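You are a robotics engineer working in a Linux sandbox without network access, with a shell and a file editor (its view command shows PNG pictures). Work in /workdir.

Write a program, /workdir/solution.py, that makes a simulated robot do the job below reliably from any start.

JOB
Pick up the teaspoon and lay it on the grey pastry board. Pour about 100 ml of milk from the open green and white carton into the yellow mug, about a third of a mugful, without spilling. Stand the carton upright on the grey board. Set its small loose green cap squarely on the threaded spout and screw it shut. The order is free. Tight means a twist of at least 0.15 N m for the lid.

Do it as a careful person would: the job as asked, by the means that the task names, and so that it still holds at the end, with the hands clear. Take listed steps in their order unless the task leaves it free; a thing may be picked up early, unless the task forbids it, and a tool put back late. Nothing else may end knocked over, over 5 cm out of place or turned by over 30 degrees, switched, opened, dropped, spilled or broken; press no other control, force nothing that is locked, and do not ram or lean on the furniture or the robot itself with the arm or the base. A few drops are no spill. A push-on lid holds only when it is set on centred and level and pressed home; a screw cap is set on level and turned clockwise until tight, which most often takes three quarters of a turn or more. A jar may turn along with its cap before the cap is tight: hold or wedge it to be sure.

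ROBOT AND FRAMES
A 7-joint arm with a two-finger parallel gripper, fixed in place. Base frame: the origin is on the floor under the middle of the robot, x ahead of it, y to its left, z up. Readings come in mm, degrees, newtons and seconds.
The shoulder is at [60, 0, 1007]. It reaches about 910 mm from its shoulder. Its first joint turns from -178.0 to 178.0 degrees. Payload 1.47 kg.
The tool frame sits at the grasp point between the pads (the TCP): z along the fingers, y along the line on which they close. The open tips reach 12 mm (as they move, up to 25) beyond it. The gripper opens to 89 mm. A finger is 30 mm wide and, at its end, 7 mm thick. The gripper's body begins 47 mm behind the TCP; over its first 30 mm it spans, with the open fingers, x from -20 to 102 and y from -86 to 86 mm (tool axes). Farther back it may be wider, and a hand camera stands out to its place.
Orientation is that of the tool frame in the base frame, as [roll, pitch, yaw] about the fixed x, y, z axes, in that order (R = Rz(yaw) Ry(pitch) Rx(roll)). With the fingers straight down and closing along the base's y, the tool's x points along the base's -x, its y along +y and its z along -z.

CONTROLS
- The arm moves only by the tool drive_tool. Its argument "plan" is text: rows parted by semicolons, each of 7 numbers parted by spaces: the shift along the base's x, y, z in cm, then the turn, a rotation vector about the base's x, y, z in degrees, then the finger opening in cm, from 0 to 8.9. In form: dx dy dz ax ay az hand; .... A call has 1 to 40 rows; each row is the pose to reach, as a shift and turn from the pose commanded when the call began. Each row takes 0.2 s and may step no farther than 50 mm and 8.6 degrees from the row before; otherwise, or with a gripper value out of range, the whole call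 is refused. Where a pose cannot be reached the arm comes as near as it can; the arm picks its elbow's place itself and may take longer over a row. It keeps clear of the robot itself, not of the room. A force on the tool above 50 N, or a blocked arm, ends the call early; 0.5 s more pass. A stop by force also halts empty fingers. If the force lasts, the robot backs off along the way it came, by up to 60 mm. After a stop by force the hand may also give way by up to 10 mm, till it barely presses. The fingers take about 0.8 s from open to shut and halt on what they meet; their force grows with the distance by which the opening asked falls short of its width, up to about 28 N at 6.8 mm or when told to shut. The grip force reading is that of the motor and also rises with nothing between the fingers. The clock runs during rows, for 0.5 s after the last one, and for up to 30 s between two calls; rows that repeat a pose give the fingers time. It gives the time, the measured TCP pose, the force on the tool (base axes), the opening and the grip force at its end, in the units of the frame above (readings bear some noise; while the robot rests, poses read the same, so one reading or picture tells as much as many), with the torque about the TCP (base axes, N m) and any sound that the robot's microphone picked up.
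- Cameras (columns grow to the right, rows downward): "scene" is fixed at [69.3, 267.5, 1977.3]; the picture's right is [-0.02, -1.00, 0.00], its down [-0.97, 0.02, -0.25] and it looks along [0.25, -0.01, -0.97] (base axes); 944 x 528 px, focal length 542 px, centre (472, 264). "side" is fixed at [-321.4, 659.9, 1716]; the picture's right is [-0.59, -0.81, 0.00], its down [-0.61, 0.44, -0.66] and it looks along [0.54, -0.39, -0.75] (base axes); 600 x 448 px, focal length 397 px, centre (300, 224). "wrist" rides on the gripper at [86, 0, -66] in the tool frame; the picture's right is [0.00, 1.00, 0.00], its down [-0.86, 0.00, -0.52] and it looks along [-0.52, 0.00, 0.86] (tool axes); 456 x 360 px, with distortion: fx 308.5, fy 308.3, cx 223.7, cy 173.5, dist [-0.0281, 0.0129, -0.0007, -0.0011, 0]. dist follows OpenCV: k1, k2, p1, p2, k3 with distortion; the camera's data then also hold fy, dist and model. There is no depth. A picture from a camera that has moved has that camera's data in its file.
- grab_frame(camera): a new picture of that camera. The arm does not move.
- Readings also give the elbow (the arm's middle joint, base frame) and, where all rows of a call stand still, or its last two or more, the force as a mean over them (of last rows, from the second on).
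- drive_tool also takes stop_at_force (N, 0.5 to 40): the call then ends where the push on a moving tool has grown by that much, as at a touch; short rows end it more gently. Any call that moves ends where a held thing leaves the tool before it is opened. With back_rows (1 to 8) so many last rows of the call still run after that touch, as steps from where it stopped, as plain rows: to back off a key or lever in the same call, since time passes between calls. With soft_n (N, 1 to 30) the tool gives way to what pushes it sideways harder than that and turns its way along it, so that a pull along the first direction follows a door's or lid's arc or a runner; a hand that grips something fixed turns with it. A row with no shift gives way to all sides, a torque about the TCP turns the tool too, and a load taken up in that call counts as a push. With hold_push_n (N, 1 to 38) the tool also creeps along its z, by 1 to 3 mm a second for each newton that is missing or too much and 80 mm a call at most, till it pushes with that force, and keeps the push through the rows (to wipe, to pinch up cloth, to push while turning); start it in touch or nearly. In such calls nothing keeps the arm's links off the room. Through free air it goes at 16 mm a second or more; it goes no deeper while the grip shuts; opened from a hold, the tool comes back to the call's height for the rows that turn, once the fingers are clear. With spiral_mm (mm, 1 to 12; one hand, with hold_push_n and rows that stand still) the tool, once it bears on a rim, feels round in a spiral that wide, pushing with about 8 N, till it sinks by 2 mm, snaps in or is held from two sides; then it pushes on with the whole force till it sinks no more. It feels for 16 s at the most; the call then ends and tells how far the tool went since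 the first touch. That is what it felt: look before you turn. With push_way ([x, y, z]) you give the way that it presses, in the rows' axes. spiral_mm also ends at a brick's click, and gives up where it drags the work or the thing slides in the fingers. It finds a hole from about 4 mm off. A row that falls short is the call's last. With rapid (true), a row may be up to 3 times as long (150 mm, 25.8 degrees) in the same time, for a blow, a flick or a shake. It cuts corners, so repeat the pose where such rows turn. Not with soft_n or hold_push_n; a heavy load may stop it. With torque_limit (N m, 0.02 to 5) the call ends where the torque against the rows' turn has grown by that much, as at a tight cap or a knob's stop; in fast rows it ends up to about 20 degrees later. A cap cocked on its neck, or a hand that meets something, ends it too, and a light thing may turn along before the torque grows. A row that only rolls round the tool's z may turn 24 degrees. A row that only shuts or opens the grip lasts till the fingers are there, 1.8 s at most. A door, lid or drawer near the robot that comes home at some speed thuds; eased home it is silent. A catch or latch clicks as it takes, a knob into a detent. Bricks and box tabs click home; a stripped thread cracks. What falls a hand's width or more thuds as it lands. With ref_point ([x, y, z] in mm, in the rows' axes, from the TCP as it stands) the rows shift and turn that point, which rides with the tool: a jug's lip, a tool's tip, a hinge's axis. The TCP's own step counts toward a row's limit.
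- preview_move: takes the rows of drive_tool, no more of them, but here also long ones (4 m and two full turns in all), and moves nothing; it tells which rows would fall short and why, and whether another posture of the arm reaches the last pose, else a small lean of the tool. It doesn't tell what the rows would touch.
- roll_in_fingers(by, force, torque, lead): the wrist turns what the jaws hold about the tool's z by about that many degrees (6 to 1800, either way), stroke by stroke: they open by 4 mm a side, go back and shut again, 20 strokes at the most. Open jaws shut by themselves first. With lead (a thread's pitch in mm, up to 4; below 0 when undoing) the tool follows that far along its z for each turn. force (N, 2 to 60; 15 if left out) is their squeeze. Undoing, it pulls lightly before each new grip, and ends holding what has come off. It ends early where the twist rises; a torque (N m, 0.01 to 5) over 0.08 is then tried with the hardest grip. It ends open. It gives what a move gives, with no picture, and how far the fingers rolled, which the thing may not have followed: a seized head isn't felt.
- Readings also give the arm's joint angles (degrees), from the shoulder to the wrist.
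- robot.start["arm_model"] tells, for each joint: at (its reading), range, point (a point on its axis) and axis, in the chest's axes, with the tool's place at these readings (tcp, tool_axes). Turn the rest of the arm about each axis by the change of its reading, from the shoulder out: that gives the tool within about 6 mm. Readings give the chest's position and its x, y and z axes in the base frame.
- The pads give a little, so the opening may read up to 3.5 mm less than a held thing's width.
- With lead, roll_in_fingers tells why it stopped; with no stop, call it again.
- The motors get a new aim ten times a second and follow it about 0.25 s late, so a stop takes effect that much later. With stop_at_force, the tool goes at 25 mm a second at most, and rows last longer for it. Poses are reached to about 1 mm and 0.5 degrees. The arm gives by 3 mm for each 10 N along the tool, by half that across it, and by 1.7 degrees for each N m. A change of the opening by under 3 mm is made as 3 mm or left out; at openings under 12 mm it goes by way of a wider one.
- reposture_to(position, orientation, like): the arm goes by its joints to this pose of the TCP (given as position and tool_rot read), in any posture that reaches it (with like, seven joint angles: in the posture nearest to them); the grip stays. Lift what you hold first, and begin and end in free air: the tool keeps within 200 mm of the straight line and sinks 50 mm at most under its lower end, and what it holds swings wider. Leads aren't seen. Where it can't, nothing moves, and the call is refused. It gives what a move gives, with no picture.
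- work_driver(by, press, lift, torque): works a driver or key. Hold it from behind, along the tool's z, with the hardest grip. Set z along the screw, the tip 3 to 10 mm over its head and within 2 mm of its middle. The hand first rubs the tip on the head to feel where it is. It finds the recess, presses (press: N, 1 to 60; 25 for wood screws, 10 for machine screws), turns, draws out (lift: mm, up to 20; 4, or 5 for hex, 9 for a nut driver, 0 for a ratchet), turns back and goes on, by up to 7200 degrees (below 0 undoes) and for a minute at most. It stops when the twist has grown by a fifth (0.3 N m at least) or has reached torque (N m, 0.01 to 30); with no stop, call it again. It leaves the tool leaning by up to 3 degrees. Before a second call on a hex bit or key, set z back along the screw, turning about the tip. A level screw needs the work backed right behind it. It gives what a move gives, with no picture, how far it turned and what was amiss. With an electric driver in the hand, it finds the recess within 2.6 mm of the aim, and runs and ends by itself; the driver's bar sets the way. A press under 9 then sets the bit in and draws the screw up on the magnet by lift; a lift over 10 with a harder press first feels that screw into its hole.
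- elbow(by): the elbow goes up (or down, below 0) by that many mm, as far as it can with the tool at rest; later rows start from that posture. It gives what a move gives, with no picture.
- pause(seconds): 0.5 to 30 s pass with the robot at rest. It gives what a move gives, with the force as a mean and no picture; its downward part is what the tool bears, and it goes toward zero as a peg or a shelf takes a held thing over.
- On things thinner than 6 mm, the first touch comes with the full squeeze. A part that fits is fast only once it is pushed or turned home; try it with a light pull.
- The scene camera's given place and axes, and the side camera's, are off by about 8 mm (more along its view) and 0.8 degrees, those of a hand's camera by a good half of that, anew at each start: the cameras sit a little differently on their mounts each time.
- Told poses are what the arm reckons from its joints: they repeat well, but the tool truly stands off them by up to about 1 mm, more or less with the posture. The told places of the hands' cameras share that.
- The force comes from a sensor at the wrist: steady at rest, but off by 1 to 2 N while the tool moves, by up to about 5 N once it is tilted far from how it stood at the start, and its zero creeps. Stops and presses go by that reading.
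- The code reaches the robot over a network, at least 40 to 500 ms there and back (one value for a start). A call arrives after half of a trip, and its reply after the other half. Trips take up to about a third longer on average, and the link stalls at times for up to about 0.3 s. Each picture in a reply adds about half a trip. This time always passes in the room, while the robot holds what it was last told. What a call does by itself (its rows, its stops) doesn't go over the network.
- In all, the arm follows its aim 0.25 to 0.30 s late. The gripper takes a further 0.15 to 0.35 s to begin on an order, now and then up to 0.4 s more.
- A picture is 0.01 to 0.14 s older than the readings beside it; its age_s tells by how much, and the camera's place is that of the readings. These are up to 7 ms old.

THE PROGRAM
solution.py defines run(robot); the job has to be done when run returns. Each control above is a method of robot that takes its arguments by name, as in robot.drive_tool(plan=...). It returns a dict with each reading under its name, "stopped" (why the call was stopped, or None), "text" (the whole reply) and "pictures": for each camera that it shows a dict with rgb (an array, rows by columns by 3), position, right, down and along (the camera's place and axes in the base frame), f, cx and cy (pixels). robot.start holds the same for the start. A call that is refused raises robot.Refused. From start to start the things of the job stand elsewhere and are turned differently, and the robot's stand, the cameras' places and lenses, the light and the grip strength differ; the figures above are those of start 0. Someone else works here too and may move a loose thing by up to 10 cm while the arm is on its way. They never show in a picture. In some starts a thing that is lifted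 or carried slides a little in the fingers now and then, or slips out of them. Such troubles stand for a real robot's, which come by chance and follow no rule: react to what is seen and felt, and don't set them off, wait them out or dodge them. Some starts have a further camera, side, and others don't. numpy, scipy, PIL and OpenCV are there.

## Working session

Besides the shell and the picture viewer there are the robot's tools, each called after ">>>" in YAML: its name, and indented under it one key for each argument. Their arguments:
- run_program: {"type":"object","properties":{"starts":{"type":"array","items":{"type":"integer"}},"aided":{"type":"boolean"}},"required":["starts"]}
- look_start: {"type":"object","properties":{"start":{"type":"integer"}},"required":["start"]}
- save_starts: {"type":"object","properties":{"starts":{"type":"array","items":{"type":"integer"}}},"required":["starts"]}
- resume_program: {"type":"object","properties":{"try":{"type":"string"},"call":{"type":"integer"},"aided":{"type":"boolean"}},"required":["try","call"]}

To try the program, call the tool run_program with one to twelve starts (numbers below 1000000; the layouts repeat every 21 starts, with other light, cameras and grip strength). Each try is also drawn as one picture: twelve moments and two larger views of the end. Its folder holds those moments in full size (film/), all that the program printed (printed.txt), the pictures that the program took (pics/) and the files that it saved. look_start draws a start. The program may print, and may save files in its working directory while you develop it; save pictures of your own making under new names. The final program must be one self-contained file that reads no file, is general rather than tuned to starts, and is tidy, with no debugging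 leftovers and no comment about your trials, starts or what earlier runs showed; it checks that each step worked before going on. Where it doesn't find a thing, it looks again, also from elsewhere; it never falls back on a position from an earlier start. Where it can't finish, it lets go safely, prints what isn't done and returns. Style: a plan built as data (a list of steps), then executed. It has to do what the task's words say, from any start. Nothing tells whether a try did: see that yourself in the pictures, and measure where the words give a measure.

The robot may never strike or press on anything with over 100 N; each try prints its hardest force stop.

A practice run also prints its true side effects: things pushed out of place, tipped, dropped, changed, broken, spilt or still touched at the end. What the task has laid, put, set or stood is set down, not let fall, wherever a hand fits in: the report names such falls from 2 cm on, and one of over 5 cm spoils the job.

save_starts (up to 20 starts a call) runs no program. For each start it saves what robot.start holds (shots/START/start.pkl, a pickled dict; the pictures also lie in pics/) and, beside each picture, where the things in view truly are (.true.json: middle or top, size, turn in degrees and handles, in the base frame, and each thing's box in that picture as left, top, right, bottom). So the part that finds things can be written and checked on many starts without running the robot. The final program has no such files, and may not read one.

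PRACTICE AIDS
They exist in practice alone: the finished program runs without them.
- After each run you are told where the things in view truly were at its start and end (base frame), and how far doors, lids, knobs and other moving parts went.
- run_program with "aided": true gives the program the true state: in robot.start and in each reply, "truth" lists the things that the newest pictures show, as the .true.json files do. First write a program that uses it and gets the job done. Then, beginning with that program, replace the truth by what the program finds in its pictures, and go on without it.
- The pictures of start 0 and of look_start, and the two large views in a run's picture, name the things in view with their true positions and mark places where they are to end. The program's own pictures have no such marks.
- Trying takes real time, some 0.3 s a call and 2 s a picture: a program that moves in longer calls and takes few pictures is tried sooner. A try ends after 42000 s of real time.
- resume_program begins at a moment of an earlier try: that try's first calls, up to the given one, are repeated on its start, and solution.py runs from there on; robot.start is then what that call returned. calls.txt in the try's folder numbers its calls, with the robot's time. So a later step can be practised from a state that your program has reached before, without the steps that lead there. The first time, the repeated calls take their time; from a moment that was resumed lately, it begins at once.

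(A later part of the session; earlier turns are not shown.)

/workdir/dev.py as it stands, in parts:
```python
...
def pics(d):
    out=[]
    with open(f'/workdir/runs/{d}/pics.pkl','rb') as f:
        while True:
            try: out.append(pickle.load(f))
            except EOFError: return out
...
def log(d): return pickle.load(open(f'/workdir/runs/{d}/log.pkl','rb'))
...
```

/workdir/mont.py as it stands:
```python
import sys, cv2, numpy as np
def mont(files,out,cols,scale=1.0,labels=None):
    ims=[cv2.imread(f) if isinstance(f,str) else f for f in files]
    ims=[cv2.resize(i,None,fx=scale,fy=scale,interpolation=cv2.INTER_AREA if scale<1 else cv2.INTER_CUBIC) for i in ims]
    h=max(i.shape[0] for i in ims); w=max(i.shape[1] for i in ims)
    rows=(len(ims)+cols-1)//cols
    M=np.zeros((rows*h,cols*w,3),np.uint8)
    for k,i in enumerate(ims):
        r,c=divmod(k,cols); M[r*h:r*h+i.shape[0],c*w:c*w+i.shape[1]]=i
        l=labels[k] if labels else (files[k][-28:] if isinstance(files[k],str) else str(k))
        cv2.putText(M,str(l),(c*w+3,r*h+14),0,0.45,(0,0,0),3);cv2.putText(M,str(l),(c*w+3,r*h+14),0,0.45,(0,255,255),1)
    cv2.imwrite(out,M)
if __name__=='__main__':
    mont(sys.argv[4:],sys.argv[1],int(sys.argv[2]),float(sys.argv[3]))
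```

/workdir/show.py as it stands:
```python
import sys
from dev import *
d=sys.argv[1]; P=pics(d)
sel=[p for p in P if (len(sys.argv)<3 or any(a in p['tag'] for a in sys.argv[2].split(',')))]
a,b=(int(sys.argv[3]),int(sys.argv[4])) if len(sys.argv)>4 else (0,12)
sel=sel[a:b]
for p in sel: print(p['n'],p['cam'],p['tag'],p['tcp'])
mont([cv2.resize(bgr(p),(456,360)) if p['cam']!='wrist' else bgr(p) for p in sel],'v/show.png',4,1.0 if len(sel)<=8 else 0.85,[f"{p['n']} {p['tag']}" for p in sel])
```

>>> run_program:
  starts: [26,28,29,33,34,36,37,40]
  aided: true

```text
start 26: the program ran to its end; ended at 456 s after 222 calls; force stops 0; side effects: none; picture: runs/025_start26/film.png
truly, at the start (base frame, mm): teaspoon middle [495.0, -350.0, 935.0], turned -90.0 degrees; pastry board middle [435.0, 95.0, 848.0], turned -90.0 degrees; milk carton middle [611.0, -397.0, 961.0], turned -150.0 degrees; mug middle [495.0, -369.0, 887.0], turned -90.0 degrees
truly, at the end (base frame, mm): teaspoon middle [441.0, 165.0, 859.0], turned -91.0 degrees; pastry board middle [435.0, 95.0, 848.0], turned -90.0 degrees; milk carton middle [419.0, -52.0, 968.0], turned -167.0 degrees; mug middle [495.0, -369.0, 887.0], turned -90.0 degrees; lid middle [419.0, -52.0, 1083.0], turned -136.0 degrees; bread box lid middle [685.0, -35.0, 983.0], turned to -0.0 degrees (shut 0.0, open 92.0)
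truly, parts that move: bread box lid turns from 0 (shut) to 92 (open) degrees: -0 at the start, -0 to -0 on the way, -0 at the end; wine cart drawer slides from 0 (shut) to 328 (open) mm: 0 at the start, 0 to 0 on the way, 0 at the end
  REFUSED 41 reposture_to unfold<travel<lay_spoon it found no way there; nothing moved
pour the milk: the mug seems to have been moved
   newyellow [948.]
   newyellow [908.]
   flow [ 93.2 278.  449.5  15.4  37.2]
   flow [ 93.3 279.3 439.6   8.4  38.2]
   flow [ 93.3 280.6 427.7   6.7  50.4]
   flow [ 93.2 281.9 420.8   5.3  57.5]
   flow [ 93.2 283.6 414.8   4.   62.3]
   flow [ 93.2 284.9 412.8   3.3  62.8]
   flow [ 93.2 286.2 409.9   2.7  62.7]
   flow [ 93.2 287.5 403.9   2.4  65.9]
   flow [ 93.2 289.3 399.    2.   70.7]
   flow [ 94.7 292.2 362.3   5.9  84.3]
   flow [ 94.7 293.4 355.4   4.8  90.7]
milk in the mug: about 109 ml
   milk [ 98.  109.4]
[221 456s] check the result ok carton [0.6 1. ] mug [0.5 0.7] spoon [ 0.2 -0.1] turned 267
all done

start 28: the program ran to its end; ended at 332 s after 153 calls; force stops 0; side effects: none; picture: runs/025_start28/film.png
truly, at the start (base frame, mm): teaspoon middle [597.0, 174.0, 935.0], turned -45.0 degrees; pastry board middle [240.0, 446.0, 848.0], turned -45.0 degrees; milk carton middle [439.0, 172.0, 961.0], turned -120.0 degrees; mug middle [611.0, 160.0, 887.0], turned -45.0 degrees; lid middle [474.0, 92.0, 850.0], turned -45.0 degrees
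truly, at the end (base frame, mm): teaspoon middle [193.0, 503.0, 859.0], turned -46.0 degrees; pastry board middle [240.0, 446.0, 848.0], turned -45.0 degrees; milk carton middle [330.0, 329.0, 968.0], turned -124.0 degrees; mug middle [611.0, 160.0, 887.0], turned -45.0 degrees; lid middle [330.0, 329.0, 1083.0], turned -95.0 degrees; bread box lid middle [509.0, 530.0, 983.0], turned to -0.0 degrees (shut 0.0, open 92.0)
truly, parts that move: bread box lid turns from 0 (shut) to 92 (open) degrees: -0 at the start, -0 to -0 on the way, -0 at the end; wine cart drawer slides from 0 (shut) to 328 (open) mm: 0 at the start, 0 to 0 on the way, 0 at the end
   newyellow [676.]
   flow [ 94.1 174.4 399.   16.9  37.8]
   flow [ 94.1 175.7 380.2  11.6  55.9]
   flow [ 94.1 176.9 366.3   8.8  71. ]
   flow [ 94.1 178.2 355.4   6.8  83.6]
milk in the mug: about 92 ml
   milk [98.  91.6]
[153 332s] check the result ok carton [-1.2 -1.6] mug [1.3 0.6] spoon [0.7 2.1] turned 270
all done

start 29: the program ran to its end; ended at 353 s after 156 calls; force stops 0; side effects: none; picture: runs/025_start29/film.png
truly, at the start (base frame, mm): teaspoon middle [633.0, 209.0, 935.0], turned -45.0 degrees; pastry board middle [276.0, 481.0, 848.0], turned -45.0 degrees; milk carton middle [479.0, 218.0, 961.0], turned 151.0 degrees; mug middle [646.0, 196.0, 887.0], turned -45.0 degrees
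truly, at the end (base frame, mm): teaspoon middle [233.0, 534.0, 859.0], turned -47.0 degrees; pastry board middle [276.0, 481.0, 848.0], turned -45.0 degrees; milk carton middle [368.0, 357.0, 968.0], turned 56.0 degrees; mug middle [646.0, 196.0, 887.0], turned -45.0 degrees; lid middle [368.0, 357.0, 1083.0], turned -94.0 degrees; bread box lid middle [544.0, 566.0, 983.0], turned to -0.0 degrees (shut 0.0, open 92.0)
truly, parts that move: bread box lid turns from 0 (shut) to 92 (open) degrees: -0 at the start, -0 to -0 on the way, -0 at the end; wine cart drawer slides from 0 (shut) to 328 (open) mm: 0 at the start, 0 to 0 on the way, 0 at the end
   newyellow [0.]
   flow [ 93.6 183.8 327.7  13.1  33.1]
   flow [ 93.6 185.1 308.9  10.5  55.3]
   flow [ 93.6 186.5 297.    7.6  67.6]
   flow [ 93.6 187.9 287.1   5.8  77.7]
   flow [ 93.6 189.1 281.2   4.8  83.9]
   flow [ 93.6 190.4 276.2   4.   88.6]
milk in the mug: about 95 ml
   milk [98.  95.4]
[156 353s] check the result ok carton [1.6 0.4] mug [ 2.7 -2.1] spoon [1.6 1.9] turned 270
all done

start 33: the program ran to its end; ended at 366 s after 178 calls; force stops 0; side effects: none; picture: runs/025_start33/film.png
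truly, at the start (base frame, mm): teaspoon middle [597.0, 174.0, 935.0], turned -45.0 degrees; pastry board middle [240.0, 446.0, 848.0], turned -45.0 degrees; milk carton middle [624.0, 292.0, 961.0], turned -166.0 degrees; mug middle [611.0, 160.0, 887.0], turned -45.0 degrees
truly, at the end (base frame, mm): teaspoon middle [200.0, 500.0, 859.0], turned -48.0 degrees; pastry board middle [240.0, 446.0, 848.0], turned -45.0 degrees; milk carton middle [326.0, 315.0, 968.0], turned -121.0 degrees; mug middle [611.0, 160.0, 887.0], turned -45.0 degrees; lid middle [326.0, 315.0, 1083.0], turned -89.0 degrees; bread box lid middle [509.0, 530.0, 983.0], turned to -0.0 degrees (shut 0.0, open 92.0)
truly, parts that move: bread box lid turns from 0 (shut) to 92 (open) degrees: -0 at the start, -0 to -0 on the way, -0 at the end; wine cart drawer slides from 0 (shut) to 328 (open) mm: 0 at the start, 0 to 0 on the way, 0 at the end
  stop 23 move<stand_carton stopped in row 9: the held thing left the tool; the commanded pose is now the measured one
  heard 23 move<stand_carton thud
stand the carton on the board: the hand did not get where it was sent (stopped in row 9: the held thing left the tool; the commanded pose is now the measured one)
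  !! moved milk carton [-16.  40.   4.] call 24 move<release_carton_top<let_go
  !! moved milk carton [ 0. 11.  0.] call 28 move<rise<let_go
   newyellow [0.]
   flow [ 94.5 209.8 237.6  17.3  39.1]
   flow [ 94.5 211.  220.8  11.8  54.1]
   flow [ 94.5 212.2 208.9   8.7  65.5]
   flow [ 94.5 213.4 201.    6.6  72.7]
   flow [ 94.5 214.6 193.    5.4  79.7]
   flow [ 94.5 215.8 187.1   4.4  85.6]
   flow [ 94.5 217.  181.2   3.8  91.5]
milk in the mug: about 104 ml
   milk [ 98.  103.8]
[178 366s] check the result ok carton [-1.  0.] mug [ 1.5 -1.2] spoon [-2.2  1.6] turned 263
all done

start 34: the program ran to its end; ended at 325 s after 155 calls; force stops 0; side effects: none; picture: runs/025_start34/film.png
truly, at the start (base frame, mm): teaspoon middle [597.0, 174.0, 935.0], turned -45.0 degrees; pastry board middle [240.0, 446.0, 848.0], turned -45.0 degrees; milk carton middle [434.0, 197.0, 961.0], turned 115.0 degrees; mug middle [611.0, 160.0, 887.0], turned -45.0 degrees
truly, at the end (base frame, mm): teaspoon middle [191.0, 497.0, 859.0], turned -45.0 degrees; pastry board middle [240.0, 446.0, 848.0], turned -45.0 degrees; milk carton middle [336.0, 326.0, 968.0], turned 55.0 degrees; mug middle [611.0, 160.0, 887.0], turned -45.0 degrees; lid middle [336.0, 326.0, 1083.0], turned -100.0 degrees; bread box lid middle [509.0, 530.0, 983.0], turned to -0.0 degrees (shut 0.0, open 92.0)
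truly, parts that move: bread box lid turns from 0 (shut) to 92 (open) degrees: -0 at the start, -0 to -0 on the way, -0 at the end; wine cart drawer slides from 0 (shut) to 328 (open) mm: 0 at the start, 0 to 0 on the way, 0 at the end
   newyellow [0.]
   flow [ 93.6 171.1 295.   17.2  35.3]
   flow [ 93.5 172.2 283.1  10.8  42. ]
   flow [ 93.5 173.4 270.3   8.3  55. ]
   flow [ 93.6 174.5 261.4   6.7  64.8]
   flow [ 93.5 177.3 245.5   4.3  81.7]
   flow [ 93.5 178.4 237.6   3.7  89.5]
milk in the mug: about 84 ml
   milk [98.  84.1]
[155 325s] check the result ok carton [ 0.5 -1.4] mug [ 0.3 -1.4] spoon [-4.   2.6] turned 274
all done

start 36: the program ran to its end; ended at 420 s after 207 calls; force stops 0; side effects: none; picture: runs/025_start36/film.png
truly, at the start (base frame, mm): teaspoon middle [633.0, 138.0, 935.0], turned -45.0 degrees; pastry board middle [276.0, 410.0, 848.0], turned -45.0 degrees; milk carton middle [443.0, 132.0, 961.0], turned -150.0 degrees; mug middle [646.0, 125.0, 887.0], turned -45.0 degrees; lid middle [509.0, 57.0, 850.0], turned -45.0 degrees
truly, at the end (base frame, mm): teaspoon middle [227.0, 463.0, 859.0], turned -47.0 degrees; pastry board middle [276.0, 410.0, 848.0], turned -45.0 degrees; milk carton middle [372.0, 288.0, 968.0], turned -148.0 degrees; mug middle [646.0, 125.0, 887.0], turned -45.0 degrees; lid middle [372.0, 288.0, 1083.0], turned -126.0 degrees; bread box lid middle [544.0, 495.0, 983.0], turned to -0.0 degrees (shut 0.0, open 92.0)
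truly, parts that move: bread box lid turns from 0 (shut) to 92 (open) degrees: -0 at the start, -0 to -0 on the way, -0 at the end; wine cart drawer slides from 0 (shut) to 328 (open) mm: 0 at the start, 0 to 0 on the way, 0 at the end
   newyellow [0.]
   flow [ 94.2 170.5 311.8  17.4  39.2]
   flow [ 94.2 171.6 290.1  14.1  67.1]
milk in the mug: about 65 ml
pour the milk: there is too little milk in the mug
   milk [98.  64.5]
milk in the mug: about 67 ml
   milk [64.5 67.3]
   newyellow [0.]
   flow [ 94.3 263.8 223.7   6.1  11.5]
   flow [ 94.3 265.  216.8   5.   17. ]
   flow [ 94.3 266.1 210.9   4.4  23. ]
milk in the mug: about 102 ml
   milk [ 98.  101.9]
[207 420s] check the result ok carton [-0.2 -2.1] mug [-0.9 -1. ] spoon [-3.8  2.3] turned 298
all done

start 37: the program ran to its end; ended at 295 s after 123 calls; force stops 0; side effects: none; picture: runs/025_start37/film.png
truly, at the start (base frame, mm): teaspoon middle [597.0, 174.0, 935.0], turned -45.0 degrees; pastry board middle [240.0, 446.0, 848.0], turned -45.0 degrees; milk carton middle [457.0, 197.0, 961.0], turned -86.0 degrees; mug middle [611.0, 160.0, 887.0], turned -45.0 degrees; lid middle [474.0, 92.0, 850.0], turned -45.0 degrees
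truly, at the end (base frame, mm): teaspoon middle [159.0, 515.0, 859.0], turned -81.0 degrees; pastry board middle [240.0, 446.0, 848.0], turned -45.0 degrees; milk carton middle [332.0, 323.0, 968.0], turned -115.0 degrees; mug middle [611.0, 161.0, 887.0], turned -45.0 degrees; lid middle [474.0, 92.0, 850.0], turned -45.0 degrees; bread box lid middle [509.0, 530.0, 983.0], turned to -0.0 degrees (shut 0.0, open 92.0)
truly, parts that move: bread box lid turns from 0 (shut) to 92 (open) degrees: -0 at the start, -0 to -0 on the way, -0 at the end; wine cart drawer slides from 0 (shut) to 328 (open) mm: 0 at the start, 0 to 0 on the way, 0 at the end
  stop 40 move<travel<lay_spoon stopped in row 9: the held thing left the tool; the commanded pose is now the measured one
lay the spoon on the board: the hand did not get where it was sent (stopped in row 9: the held thing left the tool; the commanded pose is now the measured one)
lay the spoon on the board: the spoon is not in the fingers
  stop 62 move<lay_spoon stopped in row 7: the force on the tool changed by as much as was asked; the commanded pose now lies on the ro
lay the spoon on the board: the spoon is not in the fingers
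  stop 71 move<lay_spoon stopped in row 7: the force on the tool changed by as much as was asked; the commanded pose now lies on the ro
lay the spoon on the board: the spoon is not in the fingers
lay the spoon on the board: the spoon is not in the fingers
lay the spoon on the board: the spoon is not in the fingers
lay the spoon on the board: the spoon is not in the fingers
  stop 120 move<lay_spoon stopped in row 7: the force on the tool changed by as much as was asked; the commanded pose now lies on the ro
lay the spoon on the board: the spoon is not in the fingers
[121 291s] lay the spoon on the board FAILED carton [ 0.2 -2.7] mug [-1.  -1.9] spoon [ 470.1 -380.7] 
not done: lay the spoon on the board; pour the milk; screw the cap on; check the result

start 40: the program ran to its end; ended at 498 s after 244 calls; force stops 0; side effects: none; picture: runs/025_start40/film.png
truly, at the start (base frame, mm): teaspoon middle [668.0, 174.0, 935.0], turned -45.0 degrees; pastry board middle [311.0, 446.0, 848.0], turned -45.0 degrees; milk carton middle [770.0, 270.0, 961.0], turned 112.0 degrees; mug middle [681.0, 160.0, 887.0], turned -45.0 degrees; lid middle [544.0, 92.0, 850.0], turned -45.0 degrees
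truly, at the end (base frame, mm): teaspoon middle [264.0, 499.0, 859.0], turned -46.0 degrees; pastry board middle [311.0, 446.0, 848.0], turned -45.0 degrees; milk carton middle [408.0, 319.0, 968.0], turned 36.0 degrees; mug middle [681.0, 160.0, 887.0], turned -45.0 degrees; lid middle [408.0, 319.0, 1083.0], turned -117.0 degrees; bread box lid middle [579.0, 530.0, 983.0], turned to -0.0 degrees (shut 0.0, open 92.0)
truly, parts that move: bread box lid turns from 0 (shut) to 92 (open) degrees: -0 at the start, -0 to -0 on the way, -0 at the end; wine cart drawer slides from 0 (shut) to 328 (open) mm: 0 at the start, 0 to 0 on the way, 0 at the end
   newyellow [108.]
   flow [ 94.1 180.9 390.1  16.9  41.5]
   flow [ 94.1 182.1 372.2  12.   58.9]
   flow [ 94.1 183.3 361.3   8.7  68.8]
   flow [ 94.1 184.5 349.5   6.9  81. ]
   flow [ 94.1 185.8 341.6   5.5  90.7]
milk in the mug: about 80 ml
pour the milk: there is too little milk in the mug
   milk [98.  80.4]
milk in the mug: about 81 ml
   milk [80.4 81.3]
pour the milk: the mug seems to have been moved
milk in the mug: about 81 ml
   milk [81.3 81.3]
   newyellow [124.]
   flow [ 94.2 338.3 331.7   4.5   9.3]
   flow [ 94.2 339.6 328.7   2.9  10.6]
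milk in the mug: about 93 ml
   milk [98.  93.5]
[244 498s] check the result ok carton [-4.6 -1.5] mug [-1.  -0.7] spoon [-3.3 -1.5] turned 289
all done
```

```bash
cd /workdir; cp solution.py v/wet_025.py
python3 - <<'E'
from dev import *
for l in log('025_start37'):
    r=l['r']; T={t['name']:t for t in r.get('truth') or []}
    if l['n']>=39 and 'position' in r and (r['position'][2]<885 or l['n']<42):
        t=T.get('teaspoon',{}); R=Rot.from_euler('xyz',r['tool_rot'],degrees=True).as_matrix()
        print(l['n'],l['stack'][:26],r['position'],'az%.0f'%np.degrees(np.arctan2(R[1,0],R[0,0])),r['wrist_force'],r['gripper_width'],t.get('centre'),t.get('yaw'),t.get('tilt'),t.get('foot_top_z'),((np.array(t['centre'])-r['position'])@R).round() if t else '')
print(pics('025_start37')[3]['truth']['teaspoon'])
E
python3 show.py 025_start37 sight_spoon 0 8
```

```text
39 move<travel<lay_spoon [192.7, 497.5, 1150.1] az135 [0.0, -0.1, 0.1] 6.9 [192.0, 498.0, 1134.0] -45.0 3 [1124.0, 1143.0] [ 1. -0. 16.]
40 move<travel<lay_spoon [193.2, 496.3, 938.4] az135 [0.0, 0.0, 0.3] 0.0 [172.0, 521.0, 859.0] -44.0 13 [849.0, 870.0] [33.  3. 79.]
41 hold_still<grip<release_sm [192.9, 496.1, 938.4] az135 [0.1, -0.2, 0.2] 23.9 [172.0, 521.0, 859.0] -44.0 13 [849.0, 870.0] [32.  3. 79.]
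52 move<lay_spoon [171.4, 526.0, 877.3] az144 [0.3, -0.4, 2.3] 24.4 [172.0, 521.0, 859.0] -44.0 13 [848.0, 870.0] [-3. -4. 18.]
53 hold_still<grip<lay_spoon [171.8, 525.0, 876.8] az144 [0.0, -0.6, 2.8] 2.8 [172.0, 521.0, 863.0] -45.0 88 [843.0, 884.0] [-3. -3. 14.]
54 hold_still<grip<let_go [171.3, 525.4, 877.2] az144 [-0.6, -0.2, 3.1] 23.7 [171.0, 520.0, 859.0] -53.0 5 [851.0, 867.0] [-3. -5. 18.]
83 move<lay_spoon [172.4, 526.4, 877.2] az134 [-0.6, -0.8, 1.8] 24.4 [171.0, 520.0, 859.0] -53.0 5 [851.0, 867.0] [-4. -6. 18.]
84 hold_still<grip<lay_spoon [172.4, 526.5, 876.9] az134 [0.0, -0.2, 2.0] 6.9 [174.0, 523.0, 860.0] -49.0 19 [848.0, 871.0] [-4. -1. 17.]
97 move<lay_spoon [157.4, 520.6, 877.2] az134 [0.3, -0.2, 0.4] 24.4 [157.0, 514.0, 859.0] -53.0 0 [852.0, 866.0] [-4. -5. 18.]
98 hold_still<grip<lay_spoon [157.4, 520.6, 877.1] az134 [0.5, -0.3, 0.0] 2.8 [159.0, 515.0, 863.0] -56.0 88 [843.0, 883.0] [-5. -3. 14.]
99 hold_still<grip<let_go [157.4, 520.7, 877.4] az134 [0.6, -0.3, 0.2] 23.9 [157.0, 514.0, 859.0] -66.0 13 [849.0, 870.0] [-5. -5. 18.]
110 move<lay_spoon [162.0, 518.5, 877.3] az120 [0.6, 0.1, 0.8] 24.4 [157.0, 514.0, 859.0] -66.0 13 [848.0, 870.0] [-1. -7. 18.]
111 hold_still<grip<lay_spoon [162.0, 518.3, 877.1] az120 [0.6, -0.2, 0.2] 2.8 [160.0, 516.0, 863.0] -69.0 89 [844.0, 883.0] [-1. -3. 14.]
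112 hold_still<grip<let_go [162.0, 518.4, 877.3] az120 [0.6, 0.0, 0.6] 23.9 [159.0, 515.0, 859.0] -81.0 13 [848.0, 870.0] [-2. -4. 18.]
{'name': 'teaspoon', 'centre': [597.0, 174.0, 935.0], 'size': [140.0, 29.0, 14.0], 'yaw': -45.0, 'tilt': 1, 'foot_top_z': [926.0, 943.0], 'handles': [[583.0, 187.0, 934.0]]}
49 wrist look<sight_spoon<lay_spoon [182.7, 458.1, 985.7]
80 wrist look<sight_spoon<lay_spoon [182.5, 457.7, 986.3]
94 wrist look<sight_spoon<lay_spoon [182.4, 458.4, 986.2]
107 wrist look<sight_spoon<lay_spoon [182.6, 457.6, 985.7]
```

View /workdir/v/show.png

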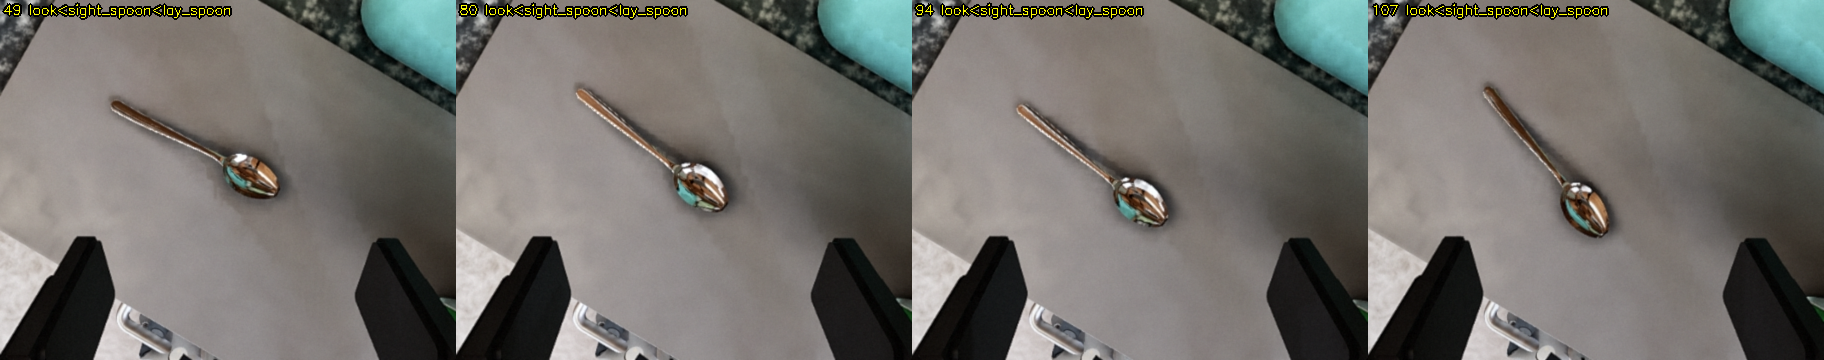

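```bash
cd /workdir; ls; cat build.sh; wc -l src/*; cat src/a_head.py; cat src/d_arm.py
```

```text
build.sh
cal0.py
dev.py
dump.py
e1.py
e2.py
e3.py
e4.py
e5.py
e6.py
e7.py
e8.py
explib.py
fix1.npy
fixes.pkl
kin.py
lg.py
mk.sh
mont.py
p.py
patch.py
per.py
pics
runs
shots
show.py
solution.py
src
start0
t_board.py
t_cal.py
t_f.py
t_f2.py
t_f3.py
t_f4.py
t_f5.py
t_f6.py
t_find.py
t_l2.py
t_l3.py
t_l4.py
t_level.py
t_m.py
t_m2.py
t_misc.py
t_off.py
t_off2.py
t_sl.py
t_sp2.py
t_spoon.py
truthlib.py
v
x_cap.py
#!/bin/bash
# build.sh dry|wet|final [extra file]
cd /workdir
if [ "$1" = final ]; then cat src/a_head.py src/b_view.py src/c_find.py src/d_arm.py src/e_job.py | grep -v DEBUG > solution.py
else
 cat src/a_head.py src/b_view.py src/c_find.py src/d_arm.py src/e_job.py > solution.py
 if [ "$1" = dry ]; then echo "DRY = True" >> solution.py; else echo "DRY = False" >> solution.py; fi
 cat src/w_dev.py $2 >> solution.py
fi
cat src/a_head.py src/b_view.py src/c_find.py > per.py
python3 -c "import solution" && python3 -m pyflakes solution.py 2>/dev/null | head
   95 src/a_head.py
  193 src/b_view.py
  227 src/c_find.py
  138 src/d_arm.py
  767 src/e_job.py
   73 src/w_dev.py
 1493 total
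"""Lay the teaspoon on the board, pour 100 ml of milk, stand the carton on the board and cap it.

Lengths are in mm, angles in degrees and forces in newtons, all in the robot's base frame.
"""
import warnings

import cv2
import numpy as np
from scipy.optimize import least_squares, minimize
from scipy.spatial.transform import Rotation

# The furniture and the things.
WORKTOP = 845.0
BOARD_LENGTH, BOARD_WIDTH, BOARD_THICKNESS = 500.0, 250.0, 7.0
BOARD_TOP = WORKTOP + BOARD_THICKNESS
CARTON_HALF, CARTON_ROOF, CARTON_HEIGHT = 34.5, 220.0, 233.0
FLANGE_RADIUS, FLANGE_HEIGHT, SPOUT_RADIUS = 16.0, 222.0, 10.0
MUG_RADIUS, MUG_BORE, MUG_RIM, MUG_FLOOR = 39.0, 34.5, WORKTOP + 84.0, WORKTOP + 5.5
CAP_RADIUS, CAP_HEIGHT, CAP_SINK = 13.5, 11.0, 4.0
SPOON_HALF = 70.0

# Along and across the board, from its middle: the worktop's corners, and the bread box and the bottles
# behind the board as rounded boxes (middle, half sizes, rounding, top).
WORKTOP_CORNERS = (-305.0, -130.0), (530.0, 390.0)
FIXTURES = [((130, 235), (180, 125), 0, WORKTOP + 162), ((-170, 290), (70, 70), 35, WORKTOP + 290)]

# The hand.
WRIST_LENGTH, WRIST_OFFSET, ARM_SPAN = 247.0, 76.0, 620.0
CAMERA_PLACE, CAMERA_SIGHT = np.array([86.0, 0.0, -66.0]), np.array([-0.5165, 0.0, 0.8563])
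CAMERA_LEAN = 31.0              # leaning so far, the hand's camera looks straight down
HAND_BALLS = np.array([(0, y, z, 20) for y in (-25, 25) for z in (0, -30)]  # x, y, z, radius in the tool's axes
                      + [(x, y, -70, 25) for x, y in ((0, -60), (0, 0), (0, 60), (45, 0), (80, -20), (80, 20))]
                      + [(0, 0, z, 60) for z in (-130, -190, -250)], float)
TIP_REACH = 24.5                # the nearly shut fingertips beyond the tool's point
OPEN, SHUT = 89.0, 0.0
CARTON_OPENING = 61.0           # squeezes enough to hold the carton, and does not crush it
SPOON_OPENING, CAP_OPENING = 24.0, 45.0
TOP_GRIP_HEIGHT = 197.0         # over the carton's foot
SIDE_GRIP_HEIGHT, SIDE_GRIP_SHORT = 105.0, 7.0
CLEAR_HEIGHT = WORKTOP + 305.0  # the fingers pass over the standing carton
SWING_HEIGHT = WORKTOP + 385.0  # they pass over everything, even on a move by the joints

# The job. Places are along and across the board, from its middle.
CARTON_PLACE, SPOON_PLACE = (150.0, -15.0), (-70.0, 10.0)
SIDE_GRIP_TURN = 20.0           # from the board's long direction
MILK_WANTED, MILK_LEAST = 98.0, 84.0
ML_PER_NEWTON, EMPTY_CARTON_WEIGHT = 99.0, 0.3
ML_PER_DEGREE = 30.7            # what each degree of tilt lets out in the end
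FLOW_GAIN = 0.172               # ml/s for each cubed degree by which the carton is tipped past its level
CAP_TORQUE, CAP_PRESS = 0.2, 25.0

UP = np.array([0.0, 0.0, 1.0])


class Failed(Exception):
    """A step could not be done."""


# ---------------------------------------------------------------- geometry

def unit(vector):
    return np.asarray(vector, float) / np.linalg.norm(vector)


def heading(azimuth):
    """Level unit vectors for one azimuth or for an array of them."""
    angle = np.radians(azimuth)
    return np.stack([np.cos(angle), np.sin(angle), np.zeros_like(angle)], -1)


def azimuth_of(vector):
    return np.degrees(np.arctan2(vector[1], vector[0]))


def nearest_angle(angle, near, period):
    """The angle, changed by whole periods, that lies nearest to another."""
    return near + (angle - near + period / 2) % period - period / 2


def at_height(point, z):
    return np.array([point[0], point[1], z], float)


def level_distance(a, b):
    return np.hypot(a[0] - b[0], a[1] - b[1])


def turn(axis, degrees):
    return Rotation.from_rotvec(unit(axis) * np.radians(degrees)).as_matrix()


def hand_axes(azimuth, lean=0.0):
    """Tool axes with the camera toward the azimuth, the fingers leaning that way from straight down."""
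    return np.c_[heading(azimuth), heading(azimuth - 90), -UP] @ turn([0, 1, 0], lean)


# ---------------------------------------------------------------- the arm

def eased(count):
    return (1 - np.cos(np.linspace(0, np.pi, count + 1)[1:])) / 2


class Arm:
    """Moves in the base frame, each checked against the reading that it ends with."""

    def __init__(self, robot):
        self.robot = robot
        self.reading = robot.start
        self.opening = OPEN
        self.shoulder = np.add(robot.start["chest position"], robot.start["arm_model"]["point"][1])

    @property
    def position(self):
        return np.array(self.reading["position"], float)

    @property
    def axes(self):
        return Rotation.from_euler("xyz", self.reading["tool_rot"], degrees=True).as_matrix()

    @property
    def roll(self):
        """The last joint's angle; it grows as the hand, pointing down, turns clockwise."""
        return self.reading["joint angles"][6]

    @property
    def width(self):
        return self.reading["gripper_width"]

    @property
    def twisted(self):
        """Whether the elbow has wandered so far sideways that it could sink, or a joint run out of range."""
        return abs(self.reading["joint angles"][2]) > 40

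    def outward(self, point):
        return azimuth_of(point - self.shoulder)

    def within_reach(self, position, axes):
        wrist = position - WRIST_LENGTH * axes[:, 2] - self.shoulder
        along = wrist @ axes[:, 2]
        return np.hypot(np.linalg.norm(wrist - along * axes[:, 2]) - WRIST_OFFSET, along) <= ARM_SPAN

    def pulled_in(self, position, axes):
        """The position, brought toward the shoulder as far as the arm needs to reach it."""
        inward = -heading(self.outward(position))
        trials = [position + distance * inward for distance in range(0, 300, 5)]
        return next((trial for trial in trials if self.within_reach(trial, axes)), position)

    def over(self, position, axes, z):
        """A place within reach over the position, at least so high."""
        return self.pulled_in(at_height(position, max(position[2], z)), axes)

    def follow(self, poses, **options):
        """Drive through the poses, one a row. Returns why the arm stopped early, or None."""
        for first in range(0, len(poses), 40):
            position, axes = self.position, self.axes
            rows = [(*(place - position) / 10, *Rotation.from_matrix(turned @ axes.T).as_rotvec(degrees=True),
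                     self.opening / 10) for place, turned in poses[first:first + 40]]
            plan = "; ".join(" ".join(f"{number:.3f}" for number in row) for row in rows)
            self.reading = self.robot.drive_tool(plan=plan, **options)
            if self.reading["stopped"]:
                return self.reading["stopped"]
        return None

    def line(self, position, axes, step, spin):
        """Eased poses on a straight line; the hand turns the way round that its last joint allows."""
        start, start_axes = self.position, self.axes
        swing = nearest_angle(self.outward(position - WRIST_LENGTH * axes[:, 2])
                              - self.outward(start - WRIST_LENGTH * start_axes[:, 2]), 0, 360)
        yaw = nearest_angle(azimuth_of(axes[:, 1]) - azimuth_of(start_axes[:, 1]), self.roll + swing, 360)
        rest = Rotation.from_matrix((turn(UP, yaw) @ start_axes).T @ axes).as_rotvec()
        angle = abs(yaw) + np.degrees(np.linalg.norm(rest))
        count = int(np.pi / 2 * max(np.linalg.norm(position - start) / step, angle / spin)) + 1
        return [(start + share * (position - start),
                 turn(UP, share * yaw) @ start_axes @ Rotation.from_rotvec(share * rest).as_matrix())
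                for share in eased(count)]

    def move(self, position, axes=None, step=45.0, spin=8.0, **options):
        axes = self.axes if axes is None else axes
        stop = self.follow(self.line(position, axes, step, spin), **options)
        turn_left = np.degrees(Rotation.from_matrix(self.axes.T @ axes).magnitude())
        if np.linalg.norm(self.position - position) > 8 or turn_left > 4:
            raise Failed(f"the hand did not get where it was sent ({stop or 'out of reach'})")

    def rise(self, z):
        if self.position[2] < z - 3:
            self.move(self.over(self.position, self.axes, z), step=35)

    def lower_to_touch(self, lowest, step, force):
        """Go straight down until something is felt. Returns whether it was."""
        start = self.position
        heights = np.linspace(start[2], lowest, max(int((start[2] - lowest) / step), 0) + 2)[1:]
        return self.follow([(at_height(start, z), self.axes) for z in heights], stop_at_force=force) is not None

    def hold_still(self, rows, **options):
        return self.follow([(self.position, self.axes)] * rows, **options)

    def grip(self, opening):
        self.opening = opening
        self.hold_still(2)

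    def twist(self, degrees, spin, press, torque):
        """Turn clockwise about the vertical under a press, and ease the press off again.
        Returns how far the hand went and whether the turn met that torque."""
        self.hold_still(5, hold_push_n=press)
        axes, roll = self.axes, self.roll
        angles = np.linspace(0, degrees, int(np.ceil(abs(degrees) / spin)) + 1)[1:]
        stop = self.follow([(self.position, turn(-UP, angle) @ axes) for angle in angles],
                           hold_push_n=press, torque_limit=torque)
        resisted = "torque" in (stop or "") or abs(self.reading["ft_torque"][2]) > 0.9 * torque
        turned = nearest_angle(azimuth_of(axes[:, 1]) - azimuth_of(self.axes[:, 1]), self.roll - roll, 360)
        if not stop:
            self.hold_still(8, hold_push_n=1)
        return turned, resisted

    def weigh(self, seconds=1.0):
        """The downward load on the hand; only its changes mean anything."""
        self.reading = self.robot.pause(seconds=seconds)
        return -self.reading["mean force"][2]

    def unfold(self, position, axes):
        """Go to the pose by the joints, into the plain elbow-up posture."""
        outward = self.outward(position)
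        roll = nearest_angle(outward - azimuth_of(axes[:, 1]) - 90, 0, 360)
        try:
            self.reading = self.robot.reposture_to(
                position=position.tolist(), like=[outward, 0, 0, 100, 0, 75, roll],
                orientation=Rotation.from_matrix(axes).as_euler("xyz", degrees=True).tolist())
        except self.robot.Refused:
            self.move(position, axes)

    def picture(self, camera="wrist"):
        return self.robot.grab_frame(camera=camera)["pictures"][camera]
```

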